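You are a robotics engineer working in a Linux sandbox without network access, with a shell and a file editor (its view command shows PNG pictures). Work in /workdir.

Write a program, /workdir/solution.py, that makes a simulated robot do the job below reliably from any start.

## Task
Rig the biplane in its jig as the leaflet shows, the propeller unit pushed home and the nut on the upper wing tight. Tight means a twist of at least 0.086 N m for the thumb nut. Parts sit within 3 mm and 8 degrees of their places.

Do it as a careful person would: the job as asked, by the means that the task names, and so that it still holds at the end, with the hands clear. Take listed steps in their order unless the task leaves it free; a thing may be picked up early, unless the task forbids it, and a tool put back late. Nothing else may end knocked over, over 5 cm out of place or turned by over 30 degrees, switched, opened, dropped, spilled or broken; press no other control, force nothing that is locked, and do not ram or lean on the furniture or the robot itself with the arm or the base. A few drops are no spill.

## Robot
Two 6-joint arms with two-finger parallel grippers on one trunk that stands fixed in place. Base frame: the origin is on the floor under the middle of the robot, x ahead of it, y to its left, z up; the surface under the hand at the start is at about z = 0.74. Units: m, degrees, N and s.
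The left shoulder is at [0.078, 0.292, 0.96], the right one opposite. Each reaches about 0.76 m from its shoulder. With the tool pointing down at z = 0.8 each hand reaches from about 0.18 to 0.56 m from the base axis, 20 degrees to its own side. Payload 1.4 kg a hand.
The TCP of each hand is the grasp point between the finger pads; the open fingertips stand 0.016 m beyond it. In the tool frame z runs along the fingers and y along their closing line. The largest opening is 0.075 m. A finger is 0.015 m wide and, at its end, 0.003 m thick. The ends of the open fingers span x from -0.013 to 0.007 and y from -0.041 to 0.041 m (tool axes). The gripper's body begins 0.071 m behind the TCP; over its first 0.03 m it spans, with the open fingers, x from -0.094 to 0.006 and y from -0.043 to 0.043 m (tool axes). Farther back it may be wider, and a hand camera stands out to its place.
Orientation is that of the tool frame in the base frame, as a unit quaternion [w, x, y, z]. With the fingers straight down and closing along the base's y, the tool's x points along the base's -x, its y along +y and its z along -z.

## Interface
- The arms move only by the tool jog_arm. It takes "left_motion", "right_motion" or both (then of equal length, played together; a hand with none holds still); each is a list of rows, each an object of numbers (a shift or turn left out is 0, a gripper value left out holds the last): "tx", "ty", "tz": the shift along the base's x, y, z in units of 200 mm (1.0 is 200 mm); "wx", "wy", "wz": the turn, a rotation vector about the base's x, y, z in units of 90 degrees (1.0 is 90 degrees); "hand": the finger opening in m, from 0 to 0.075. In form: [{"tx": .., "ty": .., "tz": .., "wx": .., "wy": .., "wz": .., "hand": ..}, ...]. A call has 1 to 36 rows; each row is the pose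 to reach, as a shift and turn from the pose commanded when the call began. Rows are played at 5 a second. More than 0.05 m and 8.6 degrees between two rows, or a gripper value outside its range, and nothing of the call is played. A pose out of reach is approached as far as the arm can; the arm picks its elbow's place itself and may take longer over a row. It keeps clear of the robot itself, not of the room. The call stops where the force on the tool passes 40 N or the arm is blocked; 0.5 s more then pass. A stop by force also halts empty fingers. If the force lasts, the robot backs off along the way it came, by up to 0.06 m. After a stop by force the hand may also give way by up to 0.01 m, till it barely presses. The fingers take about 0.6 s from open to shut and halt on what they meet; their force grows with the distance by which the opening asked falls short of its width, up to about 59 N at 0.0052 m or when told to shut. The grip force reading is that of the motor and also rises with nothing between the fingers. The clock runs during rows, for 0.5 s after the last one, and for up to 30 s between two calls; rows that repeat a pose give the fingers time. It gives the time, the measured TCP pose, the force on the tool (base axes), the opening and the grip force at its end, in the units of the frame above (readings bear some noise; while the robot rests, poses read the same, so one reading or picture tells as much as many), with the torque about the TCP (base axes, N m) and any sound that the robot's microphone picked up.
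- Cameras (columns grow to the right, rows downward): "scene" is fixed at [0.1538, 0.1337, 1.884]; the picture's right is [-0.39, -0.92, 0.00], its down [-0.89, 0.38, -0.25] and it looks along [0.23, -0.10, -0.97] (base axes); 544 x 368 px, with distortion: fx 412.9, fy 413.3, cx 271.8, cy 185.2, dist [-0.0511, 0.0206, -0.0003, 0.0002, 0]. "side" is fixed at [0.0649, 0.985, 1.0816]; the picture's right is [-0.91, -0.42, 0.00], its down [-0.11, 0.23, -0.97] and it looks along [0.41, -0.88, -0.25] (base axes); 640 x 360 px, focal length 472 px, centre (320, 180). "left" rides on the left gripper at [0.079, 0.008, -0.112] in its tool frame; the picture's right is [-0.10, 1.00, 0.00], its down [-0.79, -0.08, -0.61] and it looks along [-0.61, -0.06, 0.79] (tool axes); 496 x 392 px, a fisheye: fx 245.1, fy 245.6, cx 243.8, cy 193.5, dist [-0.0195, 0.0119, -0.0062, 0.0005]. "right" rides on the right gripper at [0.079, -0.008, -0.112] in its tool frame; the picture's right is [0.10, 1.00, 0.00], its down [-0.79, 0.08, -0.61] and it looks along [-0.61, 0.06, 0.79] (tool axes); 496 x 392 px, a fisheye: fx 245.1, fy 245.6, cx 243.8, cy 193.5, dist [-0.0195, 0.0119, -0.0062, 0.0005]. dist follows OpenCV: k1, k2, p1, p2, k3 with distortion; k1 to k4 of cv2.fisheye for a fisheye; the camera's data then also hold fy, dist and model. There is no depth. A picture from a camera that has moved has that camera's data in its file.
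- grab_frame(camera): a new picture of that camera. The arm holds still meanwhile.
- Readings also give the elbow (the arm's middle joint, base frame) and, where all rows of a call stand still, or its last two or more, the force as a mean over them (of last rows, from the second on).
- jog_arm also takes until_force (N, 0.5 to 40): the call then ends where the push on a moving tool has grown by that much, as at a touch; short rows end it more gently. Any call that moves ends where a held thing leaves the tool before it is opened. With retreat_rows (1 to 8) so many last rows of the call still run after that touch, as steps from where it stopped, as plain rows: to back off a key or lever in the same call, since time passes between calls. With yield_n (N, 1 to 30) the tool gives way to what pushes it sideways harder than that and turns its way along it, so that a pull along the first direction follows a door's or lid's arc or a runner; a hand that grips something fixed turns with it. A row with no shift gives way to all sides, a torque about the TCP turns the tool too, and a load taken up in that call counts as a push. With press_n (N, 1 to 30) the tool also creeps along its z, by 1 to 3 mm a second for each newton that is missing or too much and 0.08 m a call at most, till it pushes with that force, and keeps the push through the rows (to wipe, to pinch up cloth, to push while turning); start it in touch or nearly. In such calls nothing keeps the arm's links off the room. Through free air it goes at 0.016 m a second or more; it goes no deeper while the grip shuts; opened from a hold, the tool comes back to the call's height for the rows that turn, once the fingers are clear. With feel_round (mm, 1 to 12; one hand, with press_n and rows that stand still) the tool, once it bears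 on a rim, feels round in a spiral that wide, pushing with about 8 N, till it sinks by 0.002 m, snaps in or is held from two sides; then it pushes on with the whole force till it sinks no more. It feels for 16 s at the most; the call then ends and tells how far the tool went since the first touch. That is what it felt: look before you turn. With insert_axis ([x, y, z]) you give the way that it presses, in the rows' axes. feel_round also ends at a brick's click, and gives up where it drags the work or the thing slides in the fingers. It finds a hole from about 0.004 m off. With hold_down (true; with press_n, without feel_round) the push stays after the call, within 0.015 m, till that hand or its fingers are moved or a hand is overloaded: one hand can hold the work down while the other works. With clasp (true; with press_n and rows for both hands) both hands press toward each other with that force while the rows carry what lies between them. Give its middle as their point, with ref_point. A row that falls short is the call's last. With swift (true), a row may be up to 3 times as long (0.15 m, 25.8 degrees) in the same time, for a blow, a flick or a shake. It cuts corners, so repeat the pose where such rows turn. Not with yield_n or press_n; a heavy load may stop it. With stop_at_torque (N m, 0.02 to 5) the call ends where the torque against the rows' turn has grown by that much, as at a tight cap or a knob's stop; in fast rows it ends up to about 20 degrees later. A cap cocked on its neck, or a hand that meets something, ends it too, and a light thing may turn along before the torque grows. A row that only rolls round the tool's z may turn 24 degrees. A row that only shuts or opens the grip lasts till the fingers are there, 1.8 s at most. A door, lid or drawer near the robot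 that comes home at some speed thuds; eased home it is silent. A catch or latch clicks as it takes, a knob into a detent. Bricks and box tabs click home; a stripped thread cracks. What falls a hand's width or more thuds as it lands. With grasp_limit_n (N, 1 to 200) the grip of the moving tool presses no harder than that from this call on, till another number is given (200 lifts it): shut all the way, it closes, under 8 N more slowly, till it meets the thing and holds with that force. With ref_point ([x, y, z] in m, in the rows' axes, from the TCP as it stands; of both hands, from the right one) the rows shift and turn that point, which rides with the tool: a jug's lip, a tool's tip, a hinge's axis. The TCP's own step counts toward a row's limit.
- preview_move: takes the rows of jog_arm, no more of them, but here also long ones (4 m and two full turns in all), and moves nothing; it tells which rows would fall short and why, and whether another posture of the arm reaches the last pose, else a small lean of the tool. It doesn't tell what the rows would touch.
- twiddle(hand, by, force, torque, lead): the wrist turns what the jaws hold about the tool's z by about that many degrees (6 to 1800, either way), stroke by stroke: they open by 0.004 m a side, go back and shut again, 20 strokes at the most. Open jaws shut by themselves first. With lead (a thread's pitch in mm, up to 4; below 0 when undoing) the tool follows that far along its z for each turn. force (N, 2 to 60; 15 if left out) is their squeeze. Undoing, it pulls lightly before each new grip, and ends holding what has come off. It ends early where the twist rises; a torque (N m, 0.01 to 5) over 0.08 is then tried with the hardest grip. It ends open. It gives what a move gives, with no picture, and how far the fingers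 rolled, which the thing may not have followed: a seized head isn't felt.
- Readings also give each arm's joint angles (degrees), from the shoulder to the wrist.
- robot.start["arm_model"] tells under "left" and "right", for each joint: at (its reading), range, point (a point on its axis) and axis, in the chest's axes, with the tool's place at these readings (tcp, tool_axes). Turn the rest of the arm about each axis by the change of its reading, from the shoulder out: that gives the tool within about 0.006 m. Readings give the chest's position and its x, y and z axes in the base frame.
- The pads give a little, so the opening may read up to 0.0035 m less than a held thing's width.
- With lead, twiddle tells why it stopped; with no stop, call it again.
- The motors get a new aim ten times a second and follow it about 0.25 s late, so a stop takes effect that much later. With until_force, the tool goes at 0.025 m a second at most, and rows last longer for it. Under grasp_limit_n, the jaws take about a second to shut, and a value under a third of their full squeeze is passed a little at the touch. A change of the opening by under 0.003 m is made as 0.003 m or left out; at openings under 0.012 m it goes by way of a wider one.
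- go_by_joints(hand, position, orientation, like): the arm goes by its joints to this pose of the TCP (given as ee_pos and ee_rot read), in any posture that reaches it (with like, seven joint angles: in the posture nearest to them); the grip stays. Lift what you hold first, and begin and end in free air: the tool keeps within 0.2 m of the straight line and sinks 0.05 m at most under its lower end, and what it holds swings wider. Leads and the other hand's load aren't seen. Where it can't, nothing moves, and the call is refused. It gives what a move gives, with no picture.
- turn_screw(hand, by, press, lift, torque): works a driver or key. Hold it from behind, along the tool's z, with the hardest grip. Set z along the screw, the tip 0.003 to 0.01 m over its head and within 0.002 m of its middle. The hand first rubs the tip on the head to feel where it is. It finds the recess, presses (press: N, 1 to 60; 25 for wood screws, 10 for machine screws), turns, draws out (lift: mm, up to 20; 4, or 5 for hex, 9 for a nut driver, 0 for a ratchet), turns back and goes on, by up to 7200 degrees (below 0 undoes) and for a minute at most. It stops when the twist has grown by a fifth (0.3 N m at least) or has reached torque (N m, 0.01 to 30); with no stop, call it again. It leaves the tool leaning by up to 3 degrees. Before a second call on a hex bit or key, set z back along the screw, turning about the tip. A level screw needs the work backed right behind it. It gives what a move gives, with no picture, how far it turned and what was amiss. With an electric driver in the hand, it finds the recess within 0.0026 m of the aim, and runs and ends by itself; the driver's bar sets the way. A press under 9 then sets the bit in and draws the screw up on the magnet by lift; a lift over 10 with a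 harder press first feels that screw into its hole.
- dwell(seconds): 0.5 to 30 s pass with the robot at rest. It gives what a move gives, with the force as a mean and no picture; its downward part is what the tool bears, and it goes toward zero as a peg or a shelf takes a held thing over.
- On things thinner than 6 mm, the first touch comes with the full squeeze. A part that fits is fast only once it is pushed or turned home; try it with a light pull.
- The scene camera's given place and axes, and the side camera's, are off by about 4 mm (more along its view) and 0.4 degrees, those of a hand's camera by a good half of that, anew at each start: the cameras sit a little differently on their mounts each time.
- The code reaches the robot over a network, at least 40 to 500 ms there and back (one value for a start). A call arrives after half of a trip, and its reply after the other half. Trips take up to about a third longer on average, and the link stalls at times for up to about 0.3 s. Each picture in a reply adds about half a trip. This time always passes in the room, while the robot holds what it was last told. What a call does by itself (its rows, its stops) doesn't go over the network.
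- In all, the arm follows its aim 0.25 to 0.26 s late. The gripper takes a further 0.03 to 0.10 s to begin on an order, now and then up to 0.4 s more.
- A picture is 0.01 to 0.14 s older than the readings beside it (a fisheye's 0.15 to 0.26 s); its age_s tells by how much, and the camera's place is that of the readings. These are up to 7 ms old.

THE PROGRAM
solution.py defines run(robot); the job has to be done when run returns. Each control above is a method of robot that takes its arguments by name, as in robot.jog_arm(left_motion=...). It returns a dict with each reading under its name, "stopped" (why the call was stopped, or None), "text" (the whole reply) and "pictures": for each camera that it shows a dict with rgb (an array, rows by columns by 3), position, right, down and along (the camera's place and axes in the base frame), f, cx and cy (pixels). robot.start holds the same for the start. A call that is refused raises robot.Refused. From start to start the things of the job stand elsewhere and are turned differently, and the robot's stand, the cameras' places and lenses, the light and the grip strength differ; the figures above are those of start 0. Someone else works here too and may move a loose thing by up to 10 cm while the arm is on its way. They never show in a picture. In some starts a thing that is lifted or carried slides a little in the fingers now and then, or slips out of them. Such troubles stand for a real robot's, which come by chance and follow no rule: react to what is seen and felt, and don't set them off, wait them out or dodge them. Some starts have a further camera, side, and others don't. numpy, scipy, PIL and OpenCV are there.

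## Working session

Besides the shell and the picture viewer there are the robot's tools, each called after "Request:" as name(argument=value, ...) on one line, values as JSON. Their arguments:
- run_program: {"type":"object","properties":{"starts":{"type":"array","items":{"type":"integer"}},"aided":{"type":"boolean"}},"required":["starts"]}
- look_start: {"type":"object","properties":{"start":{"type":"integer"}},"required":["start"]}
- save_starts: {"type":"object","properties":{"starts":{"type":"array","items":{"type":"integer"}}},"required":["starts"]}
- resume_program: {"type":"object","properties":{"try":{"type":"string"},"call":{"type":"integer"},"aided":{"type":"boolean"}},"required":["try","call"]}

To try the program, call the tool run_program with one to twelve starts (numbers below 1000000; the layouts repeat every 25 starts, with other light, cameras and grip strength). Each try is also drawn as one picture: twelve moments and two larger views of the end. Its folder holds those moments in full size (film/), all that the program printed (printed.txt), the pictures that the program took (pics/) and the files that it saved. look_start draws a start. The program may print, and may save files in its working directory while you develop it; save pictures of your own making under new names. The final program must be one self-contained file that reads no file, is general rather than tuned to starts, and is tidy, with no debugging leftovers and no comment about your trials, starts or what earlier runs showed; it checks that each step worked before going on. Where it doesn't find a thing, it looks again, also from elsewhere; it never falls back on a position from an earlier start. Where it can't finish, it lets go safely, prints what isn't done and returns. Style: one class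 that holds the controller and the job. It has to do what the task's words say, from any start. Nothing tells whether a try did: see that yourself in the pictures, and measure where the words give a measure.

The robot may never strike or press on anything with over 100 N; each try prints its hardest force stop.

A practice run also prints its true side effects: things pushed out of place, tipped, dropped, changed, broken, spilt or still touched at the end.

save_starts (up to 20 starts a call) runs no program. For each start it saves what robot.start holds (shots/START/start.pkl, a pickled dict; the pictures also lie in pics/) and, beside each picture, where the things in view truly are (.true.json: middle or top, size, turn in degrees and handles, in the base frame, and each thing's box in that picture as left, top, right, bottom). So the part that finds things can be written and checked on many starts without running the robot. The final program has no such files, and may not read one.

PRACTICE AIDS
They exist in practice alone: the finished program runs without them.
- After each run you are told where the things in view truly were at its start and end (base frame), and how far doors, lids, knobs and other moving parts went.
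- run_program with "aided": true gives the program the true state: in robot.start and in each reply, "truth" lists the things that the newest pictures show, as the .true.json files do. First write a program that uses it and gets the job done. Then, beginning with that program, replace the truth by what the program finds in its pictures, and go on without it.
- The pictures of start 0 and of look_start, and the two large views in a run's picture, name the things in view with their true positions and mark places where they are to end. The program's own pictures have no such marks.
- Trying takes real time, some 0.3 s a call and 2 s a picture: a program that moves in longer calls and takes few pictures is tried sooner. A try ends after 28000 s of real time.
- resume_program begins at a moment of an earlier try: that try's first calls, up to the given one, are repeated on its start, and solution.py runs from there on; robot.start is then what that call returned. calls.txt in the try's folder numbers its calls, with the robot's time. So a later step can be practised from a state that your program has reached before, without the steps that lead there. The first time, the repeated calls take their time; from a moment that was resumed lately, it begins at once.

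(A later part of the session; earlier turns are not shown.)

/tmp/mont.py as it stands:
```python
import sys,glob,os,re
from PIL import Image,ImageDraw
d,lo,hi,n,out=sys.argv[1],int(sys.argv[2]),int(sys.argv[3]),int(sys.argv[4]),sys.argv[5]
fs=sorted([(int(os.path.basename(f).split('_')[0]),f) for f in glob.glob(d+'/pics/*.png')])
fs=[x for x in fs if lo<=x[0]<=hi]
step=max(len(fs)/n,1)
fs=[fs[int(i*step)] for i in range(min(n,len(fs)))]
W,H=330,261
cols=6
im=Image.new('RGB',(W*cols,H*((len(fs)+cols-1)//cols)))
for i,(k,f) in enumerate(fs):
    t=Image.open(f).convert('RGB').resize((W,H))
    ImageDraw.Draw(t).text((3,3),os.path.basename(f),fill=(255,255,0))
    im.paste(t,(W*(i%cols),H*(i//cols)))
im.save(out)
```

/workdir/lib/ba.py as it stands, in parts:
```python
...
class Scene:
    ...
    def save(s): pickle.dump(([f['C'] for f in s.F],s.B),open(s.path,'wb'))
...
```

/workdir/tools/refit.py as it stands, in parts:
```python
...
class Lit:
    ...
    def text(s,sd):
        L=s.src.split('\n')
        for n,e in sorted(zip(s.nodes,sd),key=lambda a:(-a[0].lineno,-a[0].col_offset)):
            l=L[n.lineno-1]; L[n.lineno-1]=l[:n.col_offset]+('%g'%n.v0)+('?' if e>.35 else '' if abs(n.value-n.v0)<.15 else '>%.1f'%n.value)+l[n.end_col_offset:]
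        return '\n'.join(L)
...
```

View /tmp/m816.png

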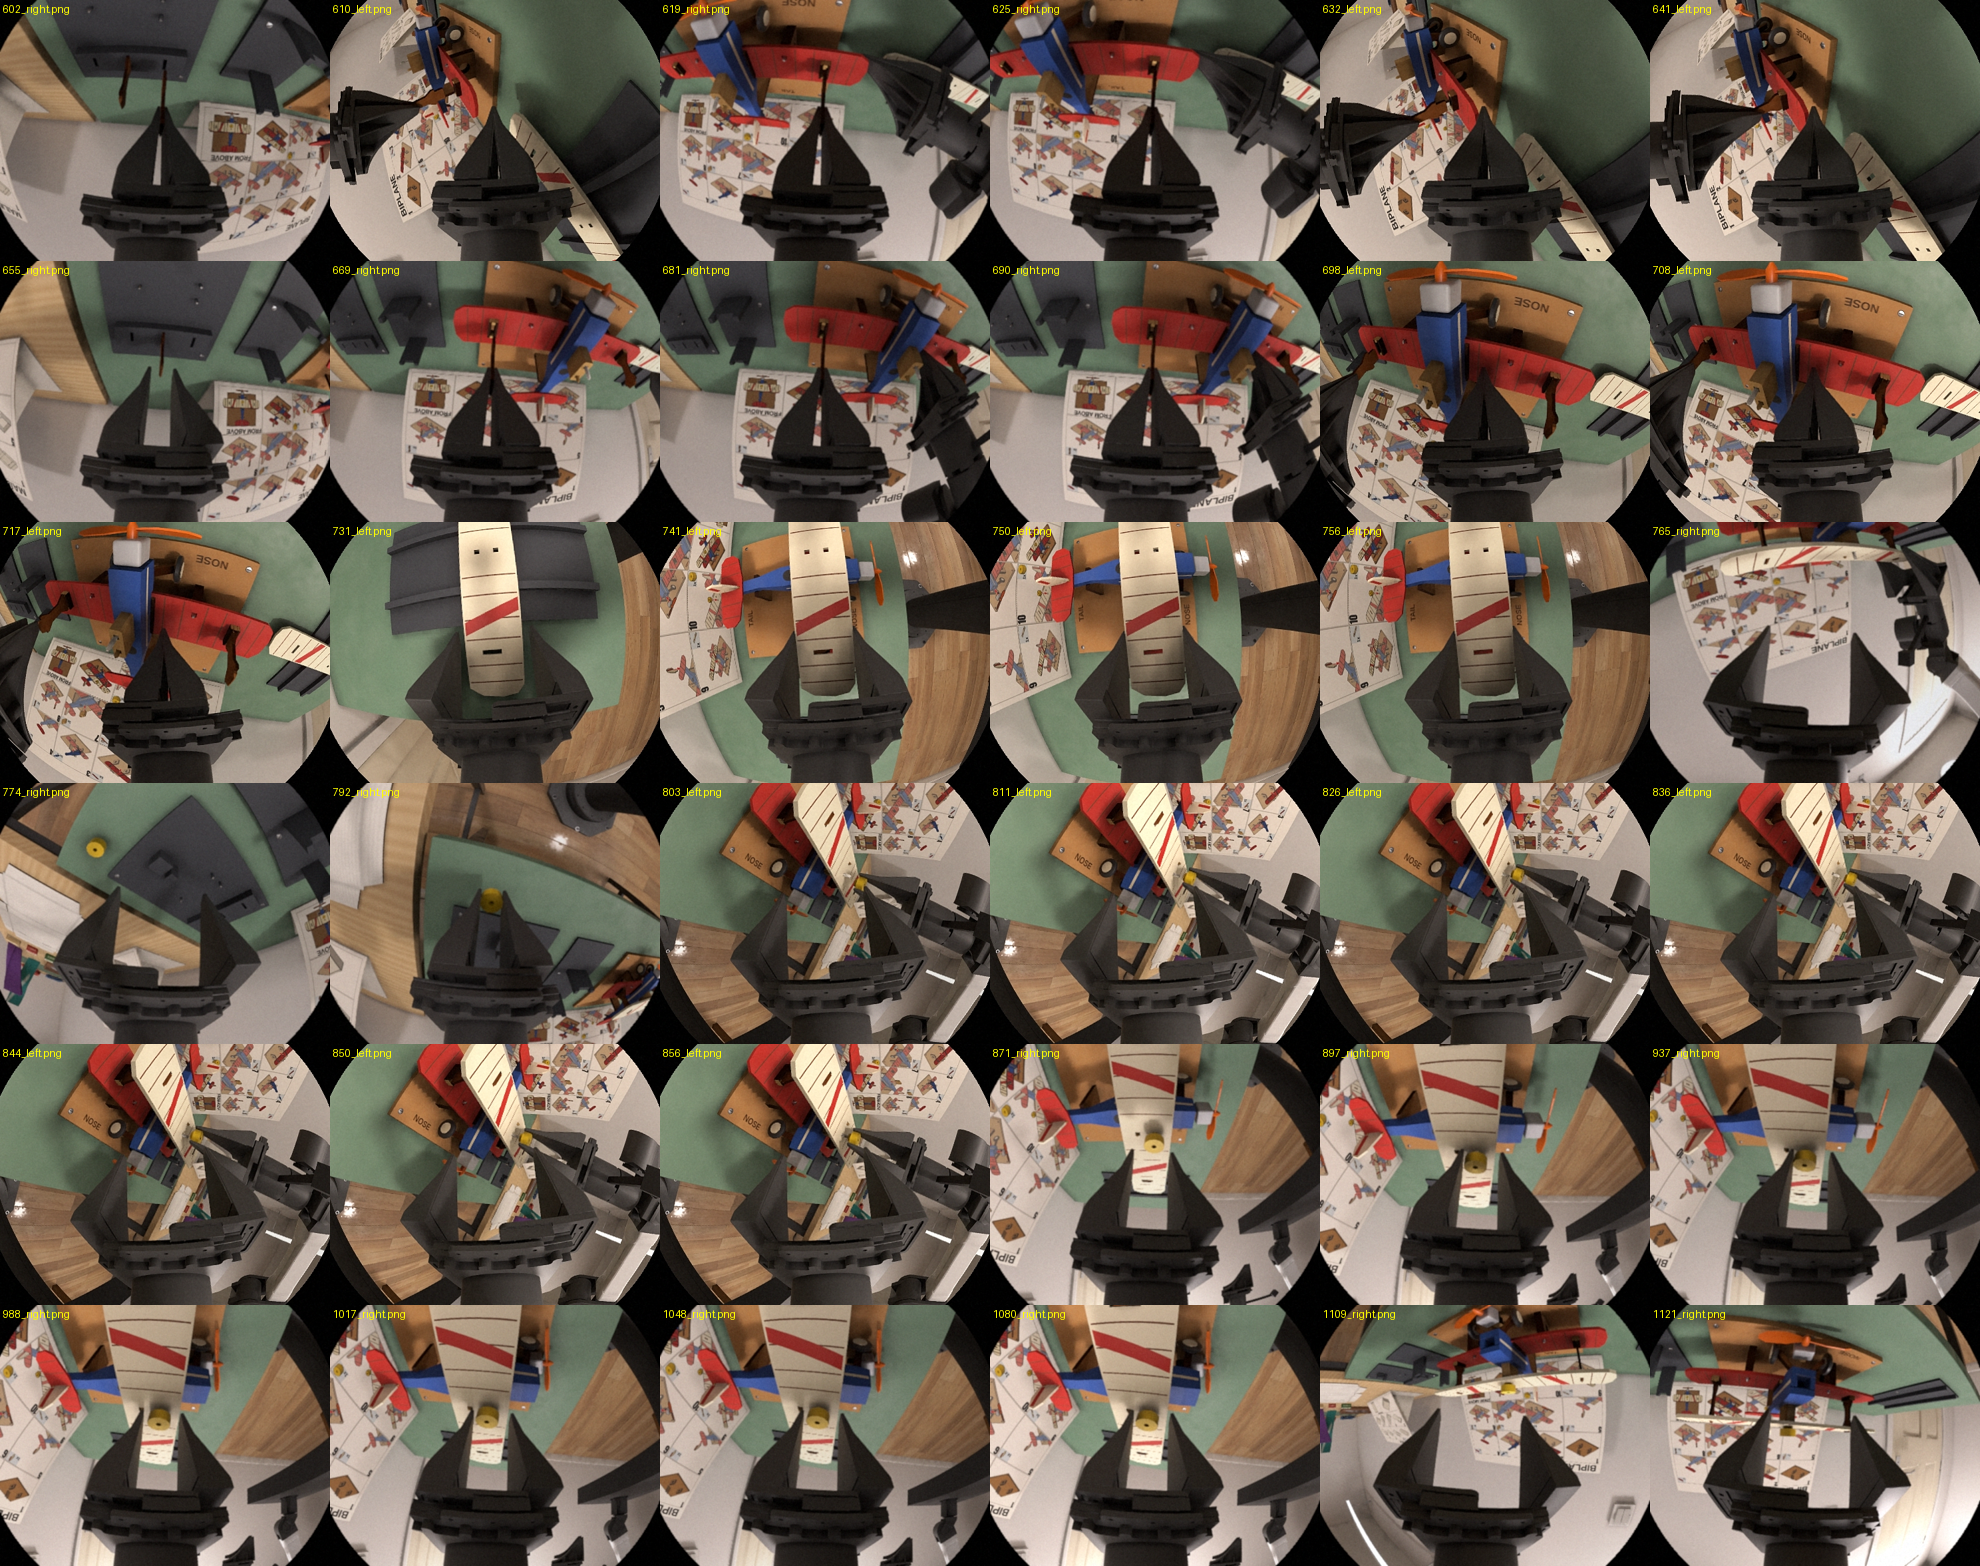

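View /tmp/m811.png

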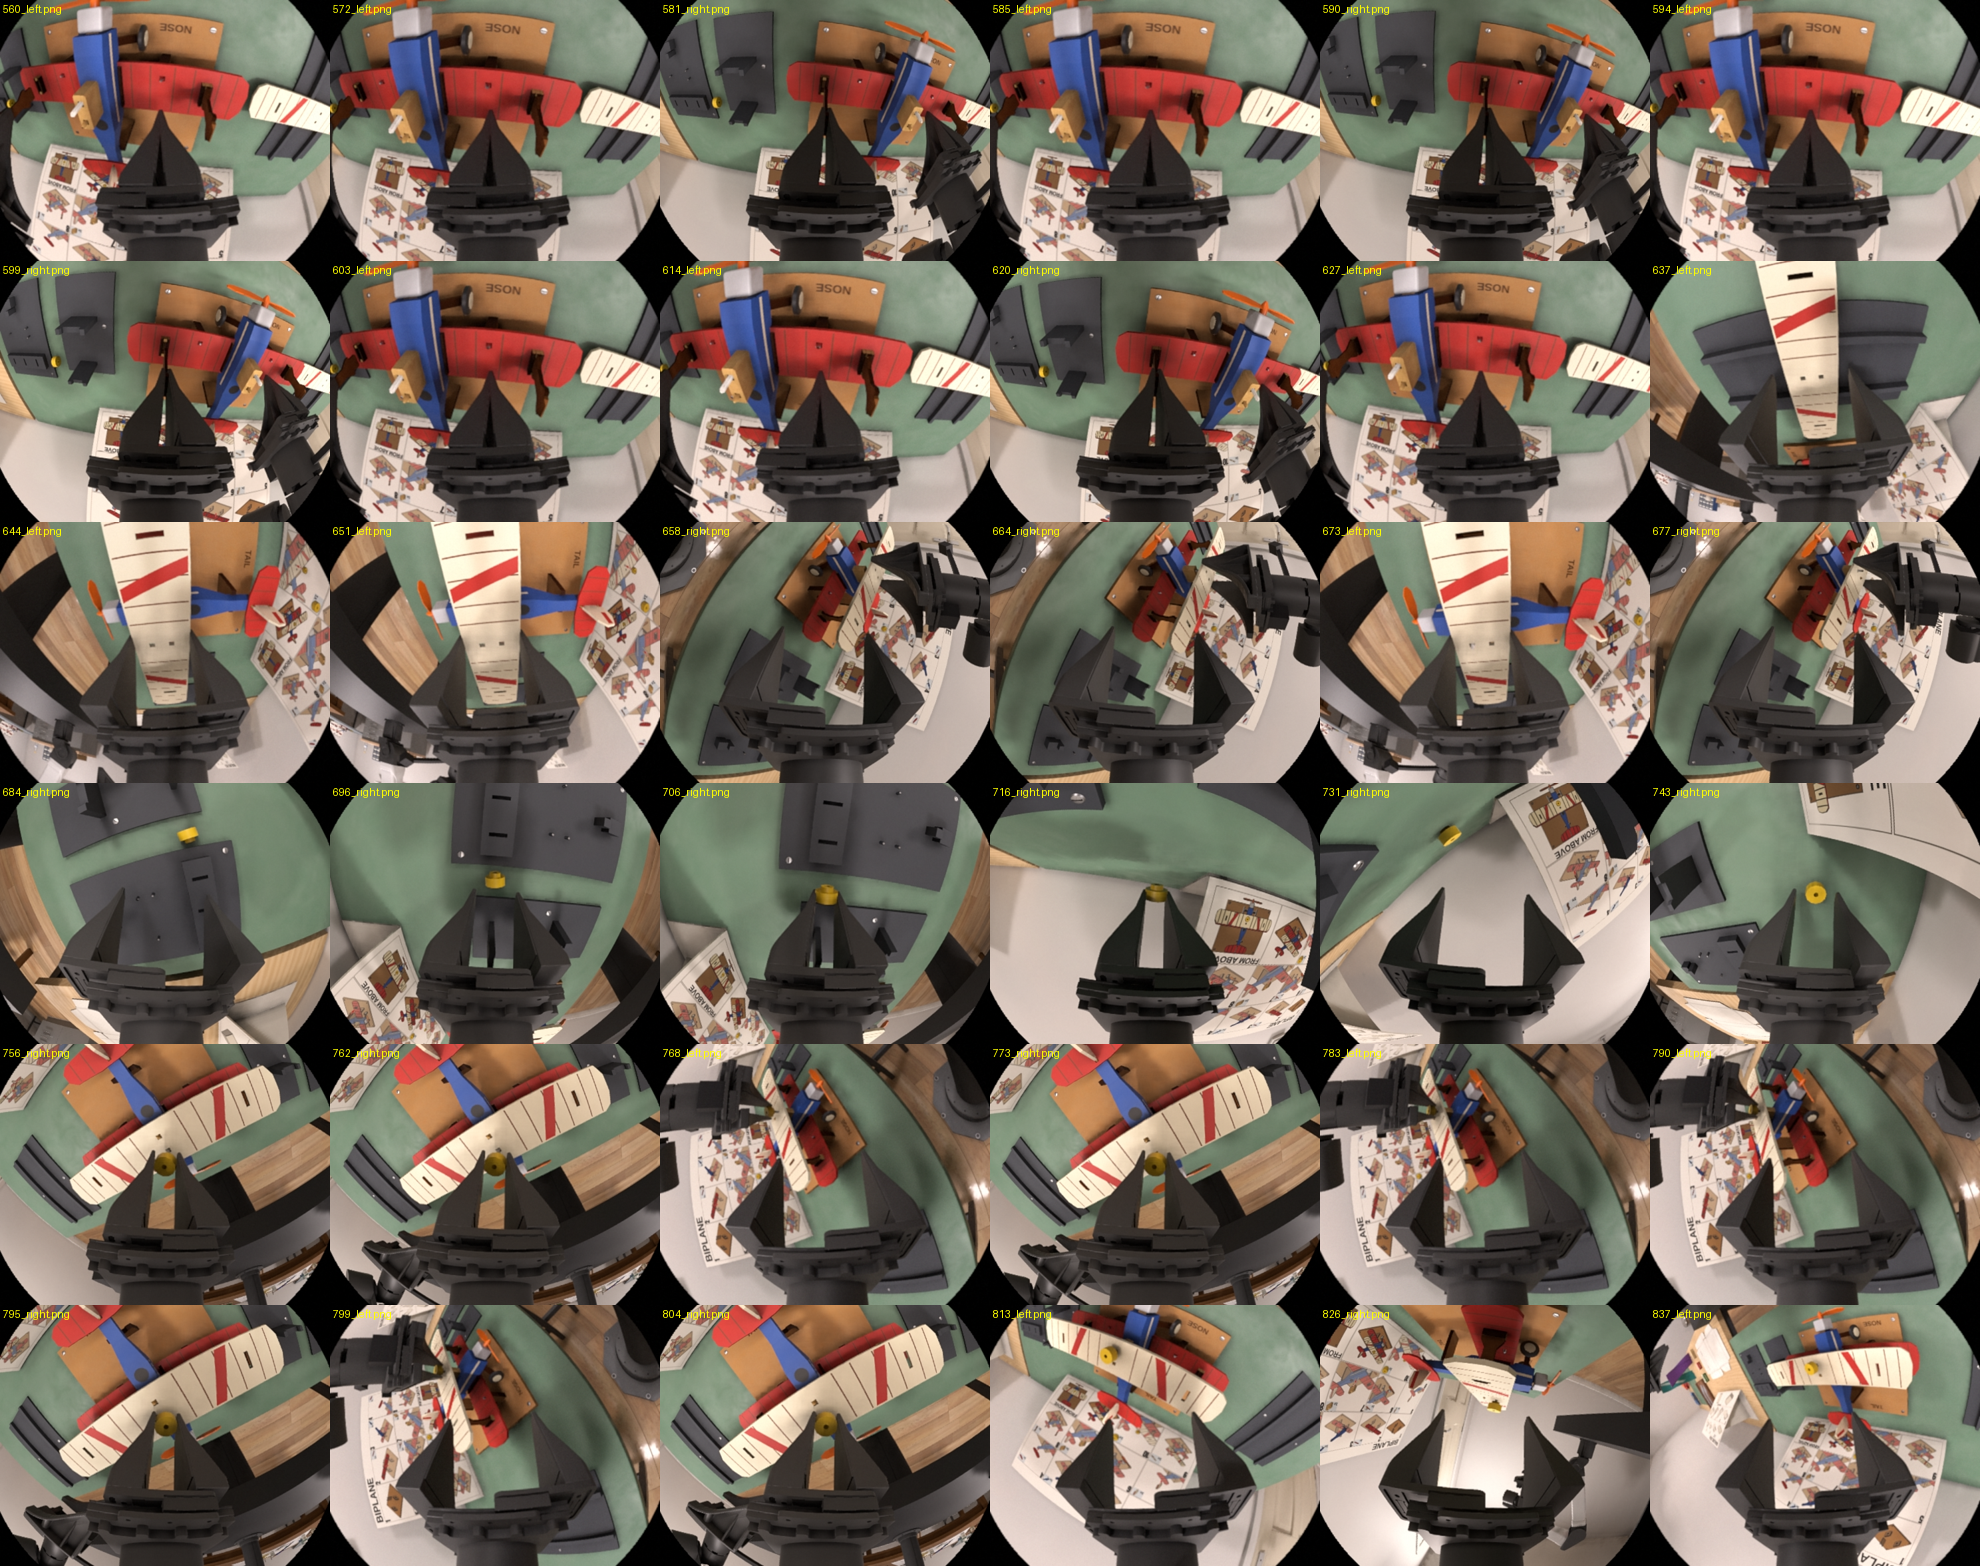

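```bash
cd /workdir; cat > /tmp/crop.py <<'E'
import sys,glob,os
from PIL import Image,ImageDraw
d,lo,hi,cam,n,out=sys.argv[1],int(sys.argv[2]),int(sys.argv[3]),sys.argv[4],int(sys.argv[5]),sys.argv[6]
box=tuple(map(int,sys.argv[7].split(',')));cols=int(sys.argv[8])
fs=sorted([(int(os.path.basename(f).split('_')[0]),f) for f in glob.glob(d+'/pics/*_'+cam+'.png')])
fs=[x for x in fs if lo<=x[0]<=hi]
step=max(len(fs)/n,1)
fs=[fs[int(i*step)] for i in range(min(n,len(fs)))]
W=1900//cols;H=int(W*(box[3]-box[1])/(box[2]-box[0]))
im=Image.new('RGB',(W*cols,H*((len(fs)+cols-1)//cols)))
for i,(k,f) in enumerate(fs):
    t=Image.open(f).convert('RGB').crop(box).resize((W,H),Image.LANCZOS)
    ImageDraw.Draw(t).text((3,3),os.path.basename(f),fill=(0,255,255))
    im.paste(t,(W*(i%cols),H*(i//cols)))
im.save(out)
E
python3 /tmp/crop.py runs/051_start816 866 1000 right 20 /tmp/m816.png 180,50,380,200 5; python3 /tmp/crop.py runs/051_start811 752 816 left 20 /tmp/m811.png 90,0,330,240 5; grep -n "def look" -A32 src/e_sense.py; grep -n "def loosen" -A14 src/*.py; grep -n "def belie" -A12 src/*.py;  grep -n "def sees" -A14 src/*.py; grep -n "SEATS = " -A32 src/d_kit.py; grep -n "^LOCKS\|^PLANE" src/*.py
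```

```text
289:    def look(self, camera):
290-        """Takes a picture and learns from all the things that it shows."""
291-        shot = self.shoot(camera)
292-        self.balance(shot)
293-        parts = [name for name in self.present if name in PARTS]
294-        for name in parts:
295-            self.loosen(name, six(0.04, 0.03))
296-        doubts = {name: self.doubt(name) for name in self.present if name != "jig"}
297-        steady = ["jig"] + [name for name in doubts if doubts[name] < 1.5 * MM and name not in self.held() + ["leaflet"]]
298-        shot.quality = self.fit(shot, steady, 0.35)
299-        if shot.quality is not None and shot.quality < 0.35 and camera in HANDS:
300-            self.jolt(camera, 3)
301-            shot.quality = self.fit(shot, steady)
302-        self.balance(shot)
303-        for name in sorted(doubts, key=lambda name: name in PARTS):
304-            if name not in steady:
305-                self.fit(shot, [name], 0.4)
306-        for name in parts:
307-            if name in shot.seen and shot.seen[name].count > 8 + 200 * self.shapes[name].radius * (name not in self.fitted + self.held()):
308-                if shot.seen[name].fit < 0.35 or name in self.held() or self.fits_partly(shot, name):
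309-                    self.refit(shot, name)
310-                if name in self.fitted and name != "nut" and not self.is_home(name, 0.5 * MM):
311-                    self.reseat(shot, name)
312-        self.unsure |= {name for name in parts if name in shot.seen and shot.seen[name].count > 12 and shot.seen[name].fit < 0.2}
313-        return shot
314-
315-    def refit(self, shot, name):
316-        """Tries whether a part fits a picture clearly better if it is taken to have moved.
317-        A glimpse of a held part misleads: from its own hand it counts for nothing, and in its seat for little."""
318-        covariance, seen, radius = self.covariance.copy(), shot.seen[name], self.shapes[name].radius
319-        glimpse = name in self.held() and seen.count < min(900 * radius, 28)
320-        if glimpse and shot.camera == self.holder(name):
321-            return
src/e_sense.py:56:    def loosen(self, name, sigmas):
src/e_sense.py-57-        """Allows for a thing having shifted and turned about its middle, or about the pads that hold it."""
src/e_sense.py-58-        node = self.nodes[name]
src/e_sense.py-59-        middle = node.anchor[:3, :3] @ self.shapes[name].middle if name in self.shapes else np.zeros(3)
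src/e_sense.py-60-        root = lever(node.anchor[:3, 3] - PAD if name in self.held() else -middle) * sigmas
src/e_sense.py-61-        self.covariance[node.span, node.span] += root @ root.T
src/e_sense.py-62-
src/e_sense.py-63-    def forget(self, name):
src/e_sense.py-64-        if name in self.present:
src/e_sense.py-65-            self.present.remove(name)
src/e_sense.py-66-
src/e_sense.py-67-    def held(self):
src/e_sense.py-68-        return [arm.load for arm in self.arms.values()]
src/e_sense.py-69-
src/e_sense.py-70-    def holder(self, name):
src/e_sense.py:349:    def belie(self, shots, name):
src/e_sense.py-350-        """Whether pictures that ought to show a thing do not."""
src/e_sense.py-351-        return sum(shot.seen[name].count for shot in shots if name in shot.seen) > 20 and not any(self.sees(shot, name) for shot in shots)
src/e_sense.py-352-
src/e_sense.py-353-    def evidence(self, shot, name):
src/e_sense.py-354-        """For each of a part's paints, how much better each pixel fits it than what lies behind; and that scene."""
src/e_sense.py-355-        self.forget(name)
src/e_sense.py-356-        behind = self.render(shot, 2)
src/e_sense.py-357-        expected = tone(behind.colour).reshape(behind.grid + (3,))
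src/e_sense.py-358-        seen = tone(cv2.blur(shot.image, (2, 2), anchor=(0, 0))[::2, ::2]) - shot.tint
src/e_sense.py-359-        usual = np.nan_to_num([mismatch(seen, np.roll(expected, (i, j), (0, 1))) for i, j in ((0, 0), (1, 0), (-1, 0), (0, 1), (0, -1))], nan=3).min(0)
src/e_sense.py-360-        usable = ~behind.vague.reshape(behind.grid)
src/e_sense.py-361-        return {paint: np.clip(np.minimum(usual, 6) - np.minimum(mismatch(seen, tone(0.9 * np.array(PAINTS[paint]))), 6), -4, 4) * usable
src/e_sense.py:341:    def sees(shot, name):
src/e_sense.py-342-        """Whether a picture bears out that a thing is where it is believed to be."""
src/e_sense.py-343-        return name in shot.seen and shot.seen[name].count > 5 and shot.seen[name].fit > 0.3
src/e_sense.py-344-
src/e_sense.py-345-    def fits_partly(self, shot, name):
src/e_sense.py-346-        """Whether a part that isn't fitted fits a picture no better than it would after sliding along its length."""
src/e_sense.py-347-        return name not in self.fitted and bool(shot.seen[name].fit < 0.3 + 2 * self.shapes[name].radius)
src/e_sense.py-348-
src/e_sense.py-349-    def belie(self, shots, name):
src/e_sense.py-350-        """Whether pictures that ought to show a thing do not."""
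src/e_sense.py-351-        return sum(shot.seen[name].count for shot in shots if name in shot.seen) > 20 and not any(self.sees(shot, name) for shot in shots)
src/e_sense.py-352-
src/e_sense.py-353-    def evidence(self, shot, name):
src/e_sense.py-354-        """For each of a part's paints, how much better each pixel fits it than what lies behind; and that scene."""
src/e_sense.py-355-        self.forget(name)
53:SEATS = {
54-    "lower wing": seat("jig", (0, 0, 44.8), 7.8, [(-12, -55, 0), (-12, 55, 0)]),
55-    "fuselage": seat("lower wing", (0, 0, 4), 5, [(-26, 0, -5), (60, 0, 5)]),
56-    "tailplane": seat("fuselage", (116, 0, 24), 4.2, [(-13, 0, 0), (13, 0, 0)], slack=3, seesaw=TAIL_SEESAW),
57-    "fin": seat("fuselage", (116, 0, 14.7), 12.3, [(-6, 0, 0), (6, 0, 0)], ledge=9.3, gate=7, seesaw=TAIL_SEESAW),
58-    "propeller": seat("fuselage", (-57.9, 0, 12.4), 14, [(14, -6, 0), (14, 6, 0)], X, play=0.6, rest=4.5, gate=9, short=1.5),
59-    "pylon": seat("fuselage", (-4, 0, 28), 35, [(-9, 0, 0), (9, 0, 0)]),
60-    "left strut": seat("lower wing", (-2, 96, 0), 11, [(-7, 0, 0), (7, 0, 0)], seesaw=WING_SEESAW),
61-    "right strut": seat("lower wing", (-2, -96, 0), 11, [(-7, 0, 0), (7, 0, 0)], seesaw=WING_SEESAW * (1, -1, 1)),
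62-    "upper wing": seat("fuselage", (-4, 0, 50), 13, [(-9, 0, 0), (9, 0, 0), (0, -60, 0), (0, 60, 0)], ledge=5.7, gate=2),
63-    "nut": seat("fuselage", (-13, 0, 58.8), 4.2, [(0, 0, 0)]),
64-}
65-# The parts that lie about, those first that are easiest to tell by their paint.
66-LOOSE = ("fuselage", "propeller", "nut", "pylon")
67-# The two parts that carry all others, and the parts that are locked in by a later one.
68-PLANE = ("lower wing", "fuselage")
69-LOCKS = {"fuselage": "upper wing", "tailplane": "fin", "pylon": "upper wing", "left strut": "upper wing", "right strut": "upper wing", "upper wing": "nut"}
70-TABLE, OPEN, SQUEEZE, PASS = 0.74, 0.075, 30, 2
71-SPINNER, PAD = -34 * MM * X, 8 * MM * Z
72-# The nut's seat is where its thread takes; from there it is turned down onto the wing.
73-THREAD, THREAD_TURN, STROKE, BEAR_DOWN = 4.8 * MM, 6 * 360 * DEG, 110 * DEG, 0.4 * DEG
74-# Where the nut is gripped, how far the jaws open round it, and the turn that moves its boss to the other side of its head.
75-NUT_GRIP, NUT_OPENING, NUT_FLIP = 5.8 * MM * Z, 0.032, pose(16.3 * MM * Z, np.pi * X)
76-PARKED = np.array([25, -25, 30, 80, 0, 0]) * DEG
77-DRIFT = np.array([0.08, 0.08, 0.1, 0.2, 0.2, 0.2]) * DEG
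78-
79-
80-def mismatch(seen, expected):
81-    """How badly tones seen fit tones expected, allowing for light and shade."""
82-    miss = seen - expected
83-    return (norm(chroma(miss)) / (0.13 + 0.22 * norm(chroma(expected))))**2 + (miss.mean(-1) / 0.55)**2
84-
85-
src/d_kit.py:68:PLANE = ("lower wing", "fuselage")
src/d_kit.py:69:LOCKS = {"fuselage": "upper wing", "tailplane": "fin", "pylon": "upper wing", "left strut": "upper wing", "right strut": "upper wing", "upper wing": "nut"}
```

View /tmp/m816.png

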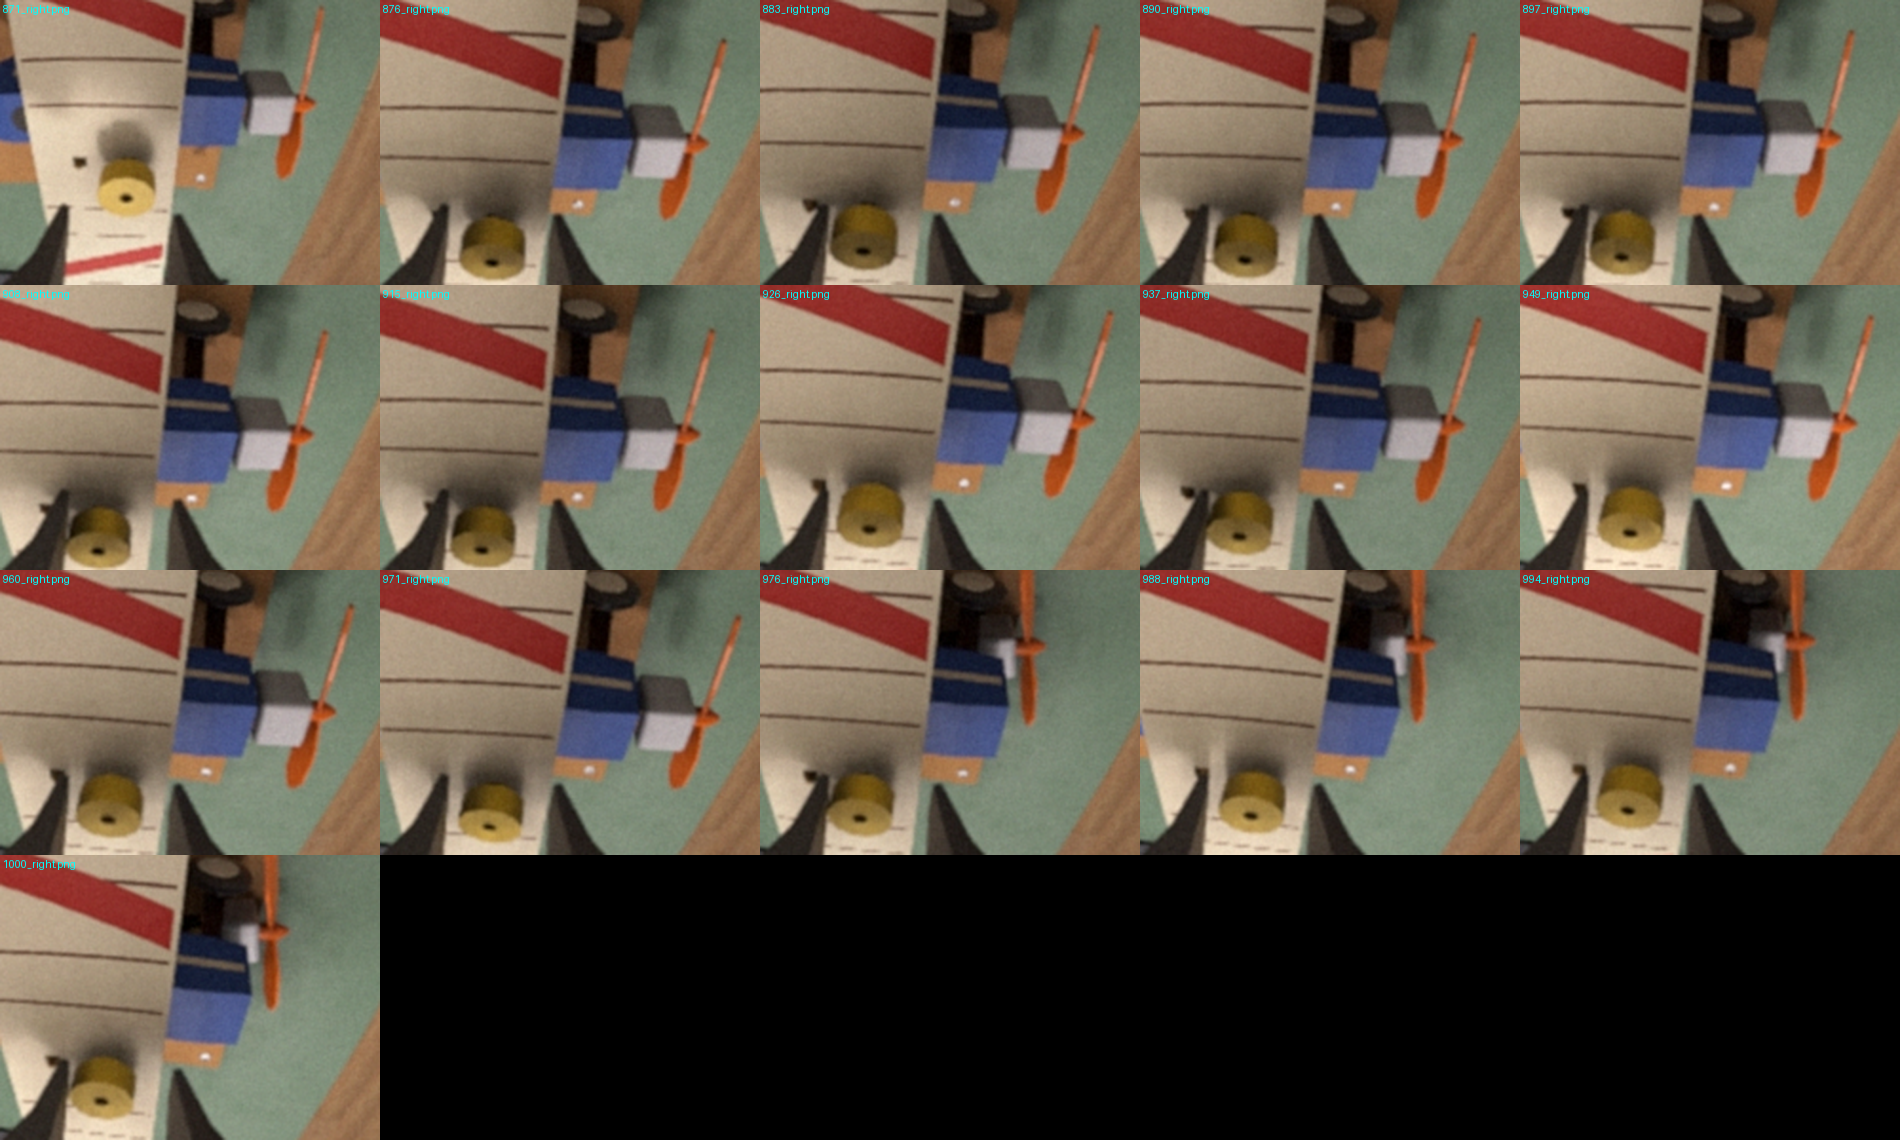

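View /tmp/m811.png

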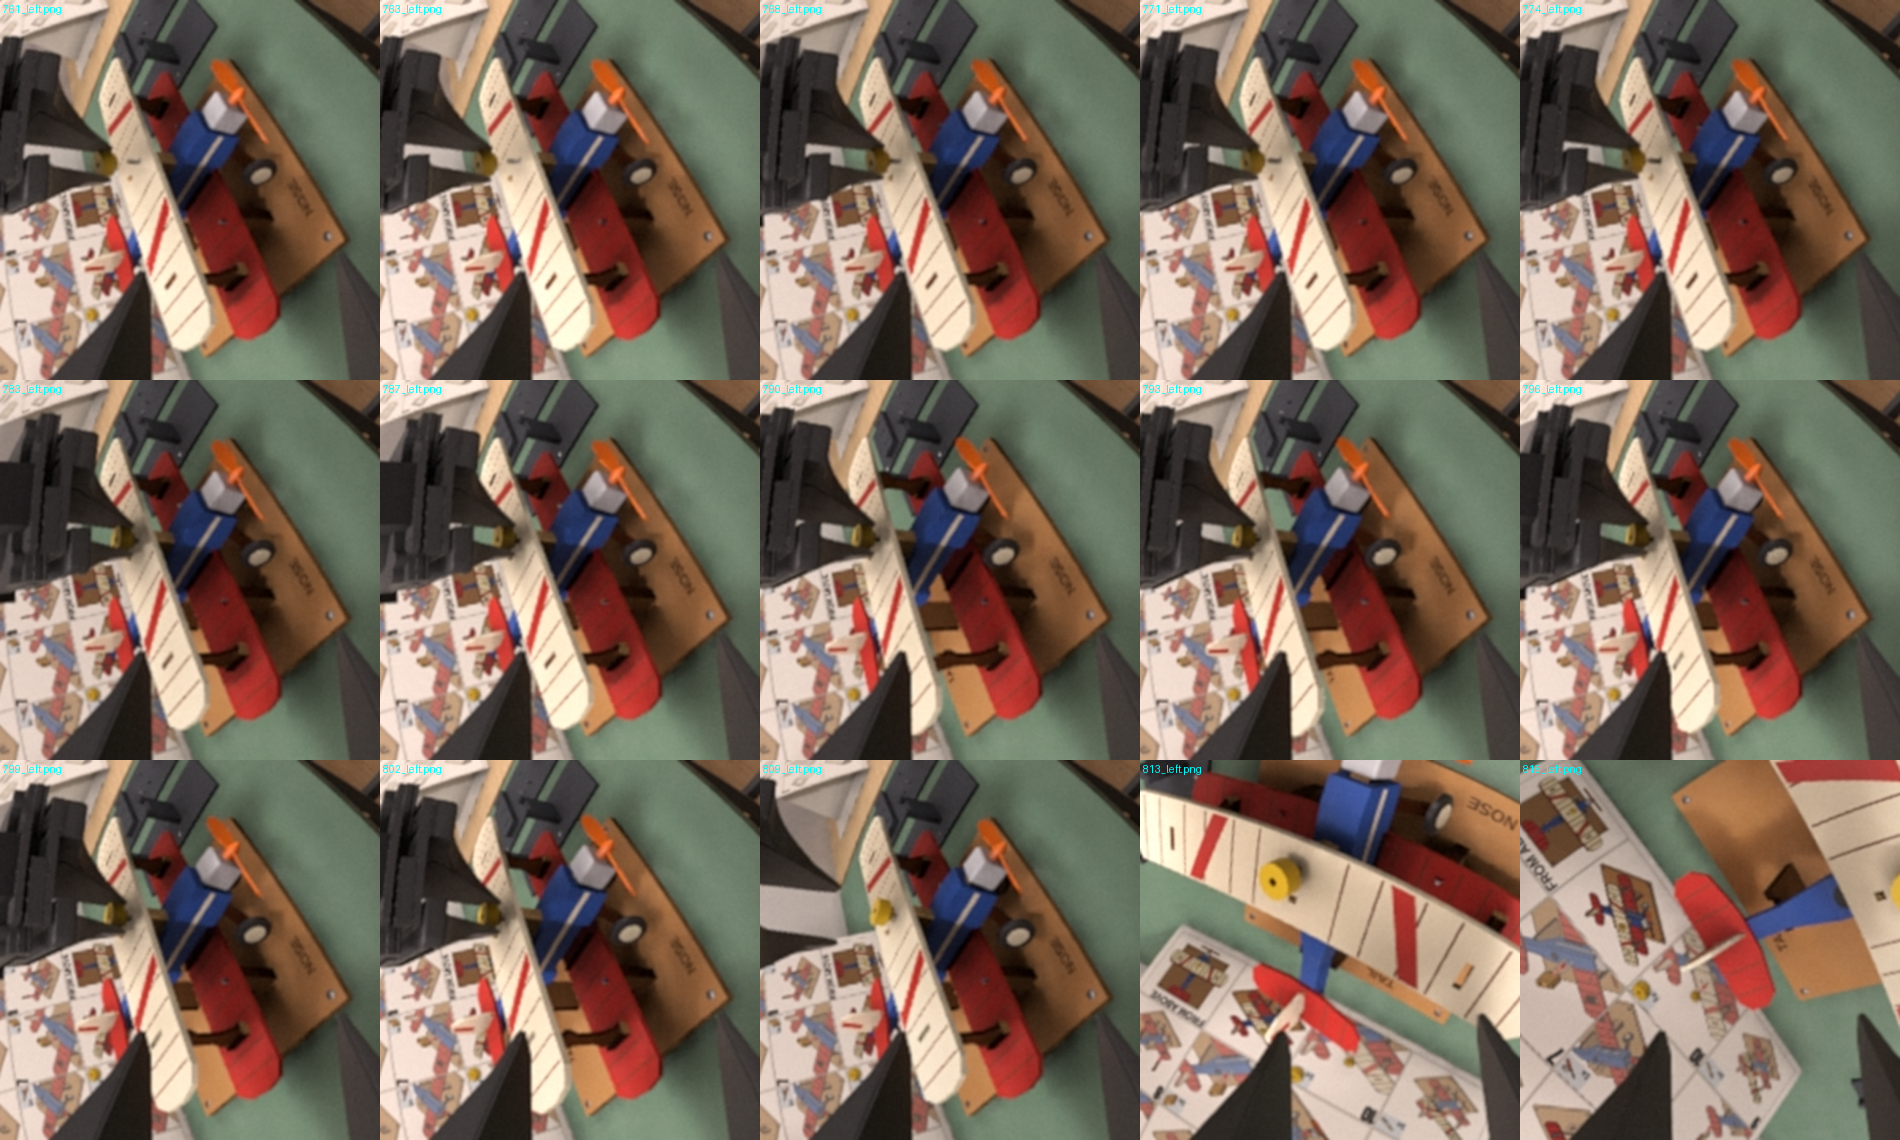

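```bash
cd /workdir; python3 /tmp/mont.py runs/051_start816 415 510 36 /tmp/m816.png; sed -n 395,480p runs/051_start816/calls.txt | awk '{printf "%s:%s(%d) ",$1,substr($4,1,1),$2}'; echo; grep -n "def push(" -A22 src/*.py;  grep -n "def let_go" -A28 src/g_hold.py; grep -n "def reseat" -A18 src/e_sense.py; cat src/z_dev.py | head -120; for d in runs/049_start* runs/048_start*; do echo $d $(grep -c "press " $d/printed.txt) $(grep -i "pressed" $d/printed.txt | cut -c1-150 | tr '\n' '|'); done
```

```text
395:g(868) 396:g(869) 397:j(875) 398:j(877) 399:j(883) 400:g(884) 401:j(893) 402:j(897) 403:g(898) 404:j(900) 405:j(902) 406:g(902) 407:j(905) 408:g(906) 409:j(909) 410:j(912) 411:g(912) 412:j(918) 413:g(919) 414:j(921) 415:j(930) 416:j(931) 417:g(932) 418:g(933) 419:g(934) 420:g(935) 421:j(937) 422:g(938) 423:g(938) 424:j(940) 425:j(942) 426:j(943) 427:j(944) 428:j(946) 429:j(947) 430:g(947) 431:g(948) 432:j(951) 433:g(951) 434:g(952) 435:j(954) 436:j(957) 437:g(957) 438:g(958) 439:j(967) 440:j(968) 441:j(971) 442:j(978) 443:g(978) 444:j(981) 445:g(982) 446:j(984) 447:j(986) 448:j(988) 449:j(990) 450:j(991) 451:j(995) 452:j(997) 453:j(1004) 454:g(1005) 455:j(1011) 456:g(1012) 457:j(1017) 458:j(1023) 459:g(1023) 460:j(1026) 461:g(1026) 462:j(1029) 463:j(1030) 464:j(1031) 465:g(1032) 466:j(1035) 467:j(1037) 468:g(1038) 469:j(1046) 470:g(1047) 471:j(1056) 472:j(1059) 473:g(1060) 474:g(1061) 475:g(1062) 476:g(1063) 477:j(1065) 478:j(1066) 479:j(1068) 480:j(1070) 
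src/g_hold.py:401:    def push(self, hand, point, force, shake=0):
src/g_hold.py-402-        """Pushes at a point with a force, while the turret and the wrist tremble if asked to, and keeps pushing."""
src/g_hold.py-403-        arm, levers = self.arms[hand], self.levers(hand, point, unit(force))
src/g_hold.py-404-        goal = arm.q + arm.bias + norm(force) * levers / STIFFNESS + np.eye(6)[1] * arm.band * -unit(force)[2]
src/g_hold.py-405-        beats = np.sign(np.sin(np.outer(np.arange(24) + 0.5, [np.pi, 0, 0, np.pi / 2, np.pi, np.pi / 3])))
src/g_hold.py-406-        trembles = shake * beats * PULSE * np.minimum(np.linspace(0.8, 2.5, 24), 1.3)[:, None]
src/g_hold.py-407-        self.send(hand, list(np.linspace(arm.command, goal, 5)[1:]) + list(goal + trembles)[:24 * (shake > 0)] + [goal])
src/g_hold.py-408-
src/g_hold.py-409-    def stops(self, name):
src/g_hold.py-410-        """Poses of shut fingers, in the frame of what bears a seat, that keep the plane from tipping under a push there:
src/g_hold.py-411-        just over a side that would rise or just under an edge that would sink."""
src/g_hold.py-412-        n, seat = 40000, SEATS[name]
src/g_hold.py-413-        pivot, patches = seat.seesaw[0], self.rng.choice(seat.seesaw[1:].reshape(-1, 2, 3), n)
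src/g_hold.py-414-        spots, outward = self.rng.uniform(patches.min(1), patches.max(1)), unit((seat.at - pivot) * (X + Y))
src/g_hold.py-415-        ratios = (seat.at - pivot) @ outward / ((pivot - spots) @ outward)
src/g_hold.py-416-        under, (headings, rolls), share = ratios < 0, self.rng.uniform(-np.pi, np.pi, (2, n)), self.rng.random(n)
src/g_hold.py-417-        leans = np.where(under, 60 + 22 * share, 78 * np.sqrt(share)) * DEG
src/g_hold.py-418-        rolls = np.where(under, 0.15 * rolls + 0.85 * np.sign(rolls) * np.pi / 2, rolls)
src/g_hold.py-419-        tools = turned(Z, headings) @ turned(Y, np.pi - leans) @ turned(Z, rolls)
src/g_hold.py-420-        tips = apply(tools, FINGERTIP)
src/g_hold.py-421-        tools[:, :3, 3] = spots - np.where(under[:, None], tips.mean(1), tips[np.arange(n), tips[..., 2].argmin(1)]) + 1.3 * MM * Z
src/g_hold.py-422-        backs = apply(tools[under], FINGER_BACKS)
src/g_hold.py-423-        covered = touches(self.shapes[seat.on], backs * (X + Y) + 1 * MM * Z, 0)
338:    def let_go(self, hand, sigmas):
339-        """Opens the jaws and draws back from the part, which may settle by so much, and away from any blades."""
340-        arm = self.arms[hand]
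341-        name, arm.load = arm.load, None
342-        self.put(name, self.where(name), sigmas)
343-        self.withdraw(hand, arm.grip.open, self.where(name)[:3, 0] * 0.012 * (name == "propeller"))
344-
345-    def put_down(self, hand):
346-        """Stands the part in a hand on the spot that was planned for it.  Gives whether it could get there."""
347-        name, place = self.arms[hand].load, self.where("jig") @ self.arms[hand].grip.end
348-        if not self.allows(hand, place) or not self.travel(hand, self.reach(hand, pose(0.025 * Z) @ self.tool_for(hand, place))):
349-            return False
350-        self.look(hand)
351-        self.settle(hand, self.tool_for(hand, pose(0.5 * MM * Z) @ place), 1.5 * MM)
352-        self.let_go(hand, six(2, 2 + PARTS[name].slack / 3))
353-        self.look(hand)
354-        self.unsure.add(name)
355-        return True
356-
357-    def allows(self, hand, places, margin=0):
358-        """Whether a hand, as it now holds its part, can bring it to one pose or to each of many and let go there."""
359-        arm, tools = self.arms[hand], self.tool_for(hand, places).reshape(-1, 4, 4)
360-        good = joint_room(self.reach(hand, pose(0.02 * Z) @ tools)) > 0
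361-        good[good] = self.fits(hand, self.reach(hand, tools[good]), self.terrain(), margin - 1 * MM, arm.width + 0.008, False, margin - 1 * MM)
362-        return good
363-
364-    def set_aside(self, hand):
365-        """Lays the part in a hand on a free spot, as nearly level as its grip allows."""
366-        n, name = 3000, self.arms[hand].load
332:    def reseat(self, shot, name):
333-        """Takes a part to be in its seat if that fits a picture as well as the present belief."""
334-        state, covariance, node, seen = self.state.copy(), self.covariance.copy(), Bag(**vars(self.nodes[name])), shot.seen[name]
335-        self.put(name, self.seat_of(name), six(0.4, 0.8), SEATS[name].on)
336-        if self.fit(shot, [name], 0) is None or shot.seen[name].fit < max(0.95 * seen.fit, 0.3):
337-            self.state, self.covariance, self.nodes[name], shot.seen[name] = state, covariance, node, seen
338-        log("reseat", name, "%.2f %.2f" % (seen.fit, shot.seen[name].fit), self.gaps(name).ravel() / MM)
339-
340-    @staticmethod
341-    def sees(shot, name):
342-        """Whether a picture bears out that a thing is where it is believed to be."""
343-        return name in shot.seen and shot.seen[name].count > 5 and shot.seen[name].fit > 0.3
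344-
345-    def fits_partly(self, shot, name):
346-        """Whether a part that isn't fitted fits a picture no better than it would after sliding along its length."""
347-        return name not in self.fitted and bool(shot.seen[name].fit < 0.3 + 2 * self.shapes[name].radius)
348-
349-    def belie(self, shots, name):
350-        """Whether pictures that ought to show a thing do not."""


# ======================================================= development harness
import os, pickle, time, traceback, json
np.set_printoptions(precision=2, suppress=True, linewidth=200)
SHORT = {"lower wing": "LW", "upper wing": "UW", "left strut": "LS", "right strut": "RS"}
T0 = time.time()
KEEP_OUT = ("robot", "shapes", "pieces")


def log(*a):
    with open("log.txt", "a") as f:
        print("[%d]" % Spy.calls, *a, file=f)


def ypr(m):
    return Rotation.from_matrix(m[:3, :3]).as_euler("ZYX", degrees=True)


def mmdeg(v):
    return np.r_[v[:3] / MM, v[3:] / DEG]


class Spy:
    calls = 0

    def __init__(s, robot):
        s._r, s.start, s.Refused, s.last = robot, robot.start, robot.Refused, robot.start

    def __getattr__(s, k):
        f = getattr(s._r, k)

        def call(**kw):
            Spy.calls += 1
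            if time.time() - T0 > 72 * 60:
                raise TimeoutError("dev cap")
            try:
                reply = f(**kw)
            except s.Refused as e:
                log("REFUSED", k, str(e)[:300])
                raise
            if k != "grab_frame":
                s.last = reply
            if "sound" in reply["text"].lower() or "heard" in reply["text"].lower():
                log("SOUND", [line for line in reply["text"].split("\n") if "sound" in line.lower() or "heard" in line.lower()])
            if reply.get("stopped") or "out of reach" in reply["text"]:
                log("STOP", k, reply["stopped"] or "out of reach")
            with open("replies.pkl", "ab") as g:
                pickle.dump((Spy.calls, k, kw, {a: b for a, b in reply.items() if a != "pictures"}), g)
            return reply
        return call


class Dev(Rigger):
    def memory(self):
        return {k: v for k, v in vars(self).items() if k not in KEEP_OUT}

    def snap(self, shot):
        os.makedirs("snaps", exist_ok=True)
        light = Bag(**{**vars(shot), "image": shot.image.astype(np.uint8)})
        memory = {**self.memory(), "covariance": self.covariance.astype(np.float32)}
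        pickle.dump((memory, light), open("snaps/%04d.pkl" % shot.call, "wb"))

    def shoot(self, camera):
        shot = super().shoot(camera)
        shot.call = Spy.calls
        self.snap(shot)
        return shot

    def look(self, camera, *a, **k):
        t = time.process_time()
        shot = super().look(camera, *a, **k)
        self.snap(shot)
        log("look", camera, "q %.2f" % (shot.quality or 0), " ".join("%s %d/%.2f" % (SHORT.get(n, n[:3]), s.count, s.fit) for n, s in shot.seen.items() if s.count > 3 and (n in PARTS or n == "jig")))
        return shot

    def search(self, shot, name, *a, **k):
        found = super().search(shot, name, *a, **k)
        log("search", name, shot.camera, found, *((self.relative(name),) if found else ()))
        self.snap(shot)
        return found

    def settle(self, hand, goal, tolerance):
        c = Spy.calls
        done = super().settle(hand, goal, tolerance)
        log("settle", hand, done, mmdeg(difference(goal, self.where(hand + " tool"))), "in %d" % (Spy.calls - c))
        return done

    def travel(self, hand, goal, *a):
        t = time.process_time()
        done = super().travel(hand, goal, *a)
        if not done or time.process_time() - t > 3:
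            log("travel", hand, done, goal / DEG, "%.1fs" % (time.process_time() - t))
        return done

    def nudge(self, hand, step):
        q = self.arms[hand].q
        super().nudge(hand, step)
        log("      nudge", step / DEG, "got", (self.arms[hand].q - q) / DEG)

    def refit(self, shot, name):
        before, place = shot.seen[name].fit, self.where(name)
        super().refit(shot, name)
        if shot.seen[name].fit != before:
            log("refit", name, "%.2f -> %.2f" % (before, shot.seen[name].fit), mmdeg(difference(self.where(name), place)))

    def show(self, name, tag=""):
        log("   ", tag, "gaps", (self.gaps(name) / MM).ravel(), "rot", rotvec(inverse(self.seat_of(name)) @ self.where(name)) / DEG, "doubt %.2f" % (self.doubt(name, SEATS[name].on) / MM))

    def plan(self, name, *a, **k):
        t = time.process_time()
        p = super().plan(name, *a, **k)
        if p is None:
            log("plan", name, "NONE")
        else:
            log("plan", name, HANDS[p.hand], p.goal, "%.1f" % p.total, "lean %.0f %.0f" % tuple(np.degrees(np.arccos(-(m @ p.tool)[2, 2])) for m in (p.start, p.end)),
                "at", p.centre / MM, "%.1fs" % (time.process_time() - t))
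        return p

    def take(self, name, carry):
runs/049_start700 0
runs/049_start701 0
runs/049_start705 0
runs/049_start706 0
runs/049_start708 0
runs/049_start709 0
runs/049_start712 0
runs/049_start713 0
runs/049_start718 0
runs/049_start720 0
runs/049_start721 0
runs/049_start724 0
runs/048_start602 0
runs/048_start604 0
runs/048_start607 0
runs/048_start609 0
runs/048_start611 0
runs/048_start613 0
runs/048_start614 0
runs/048_start615 0
runs/048_start616 0
runs/048_start617 0
runs/048_start622 0
runs/048_start623 0
```

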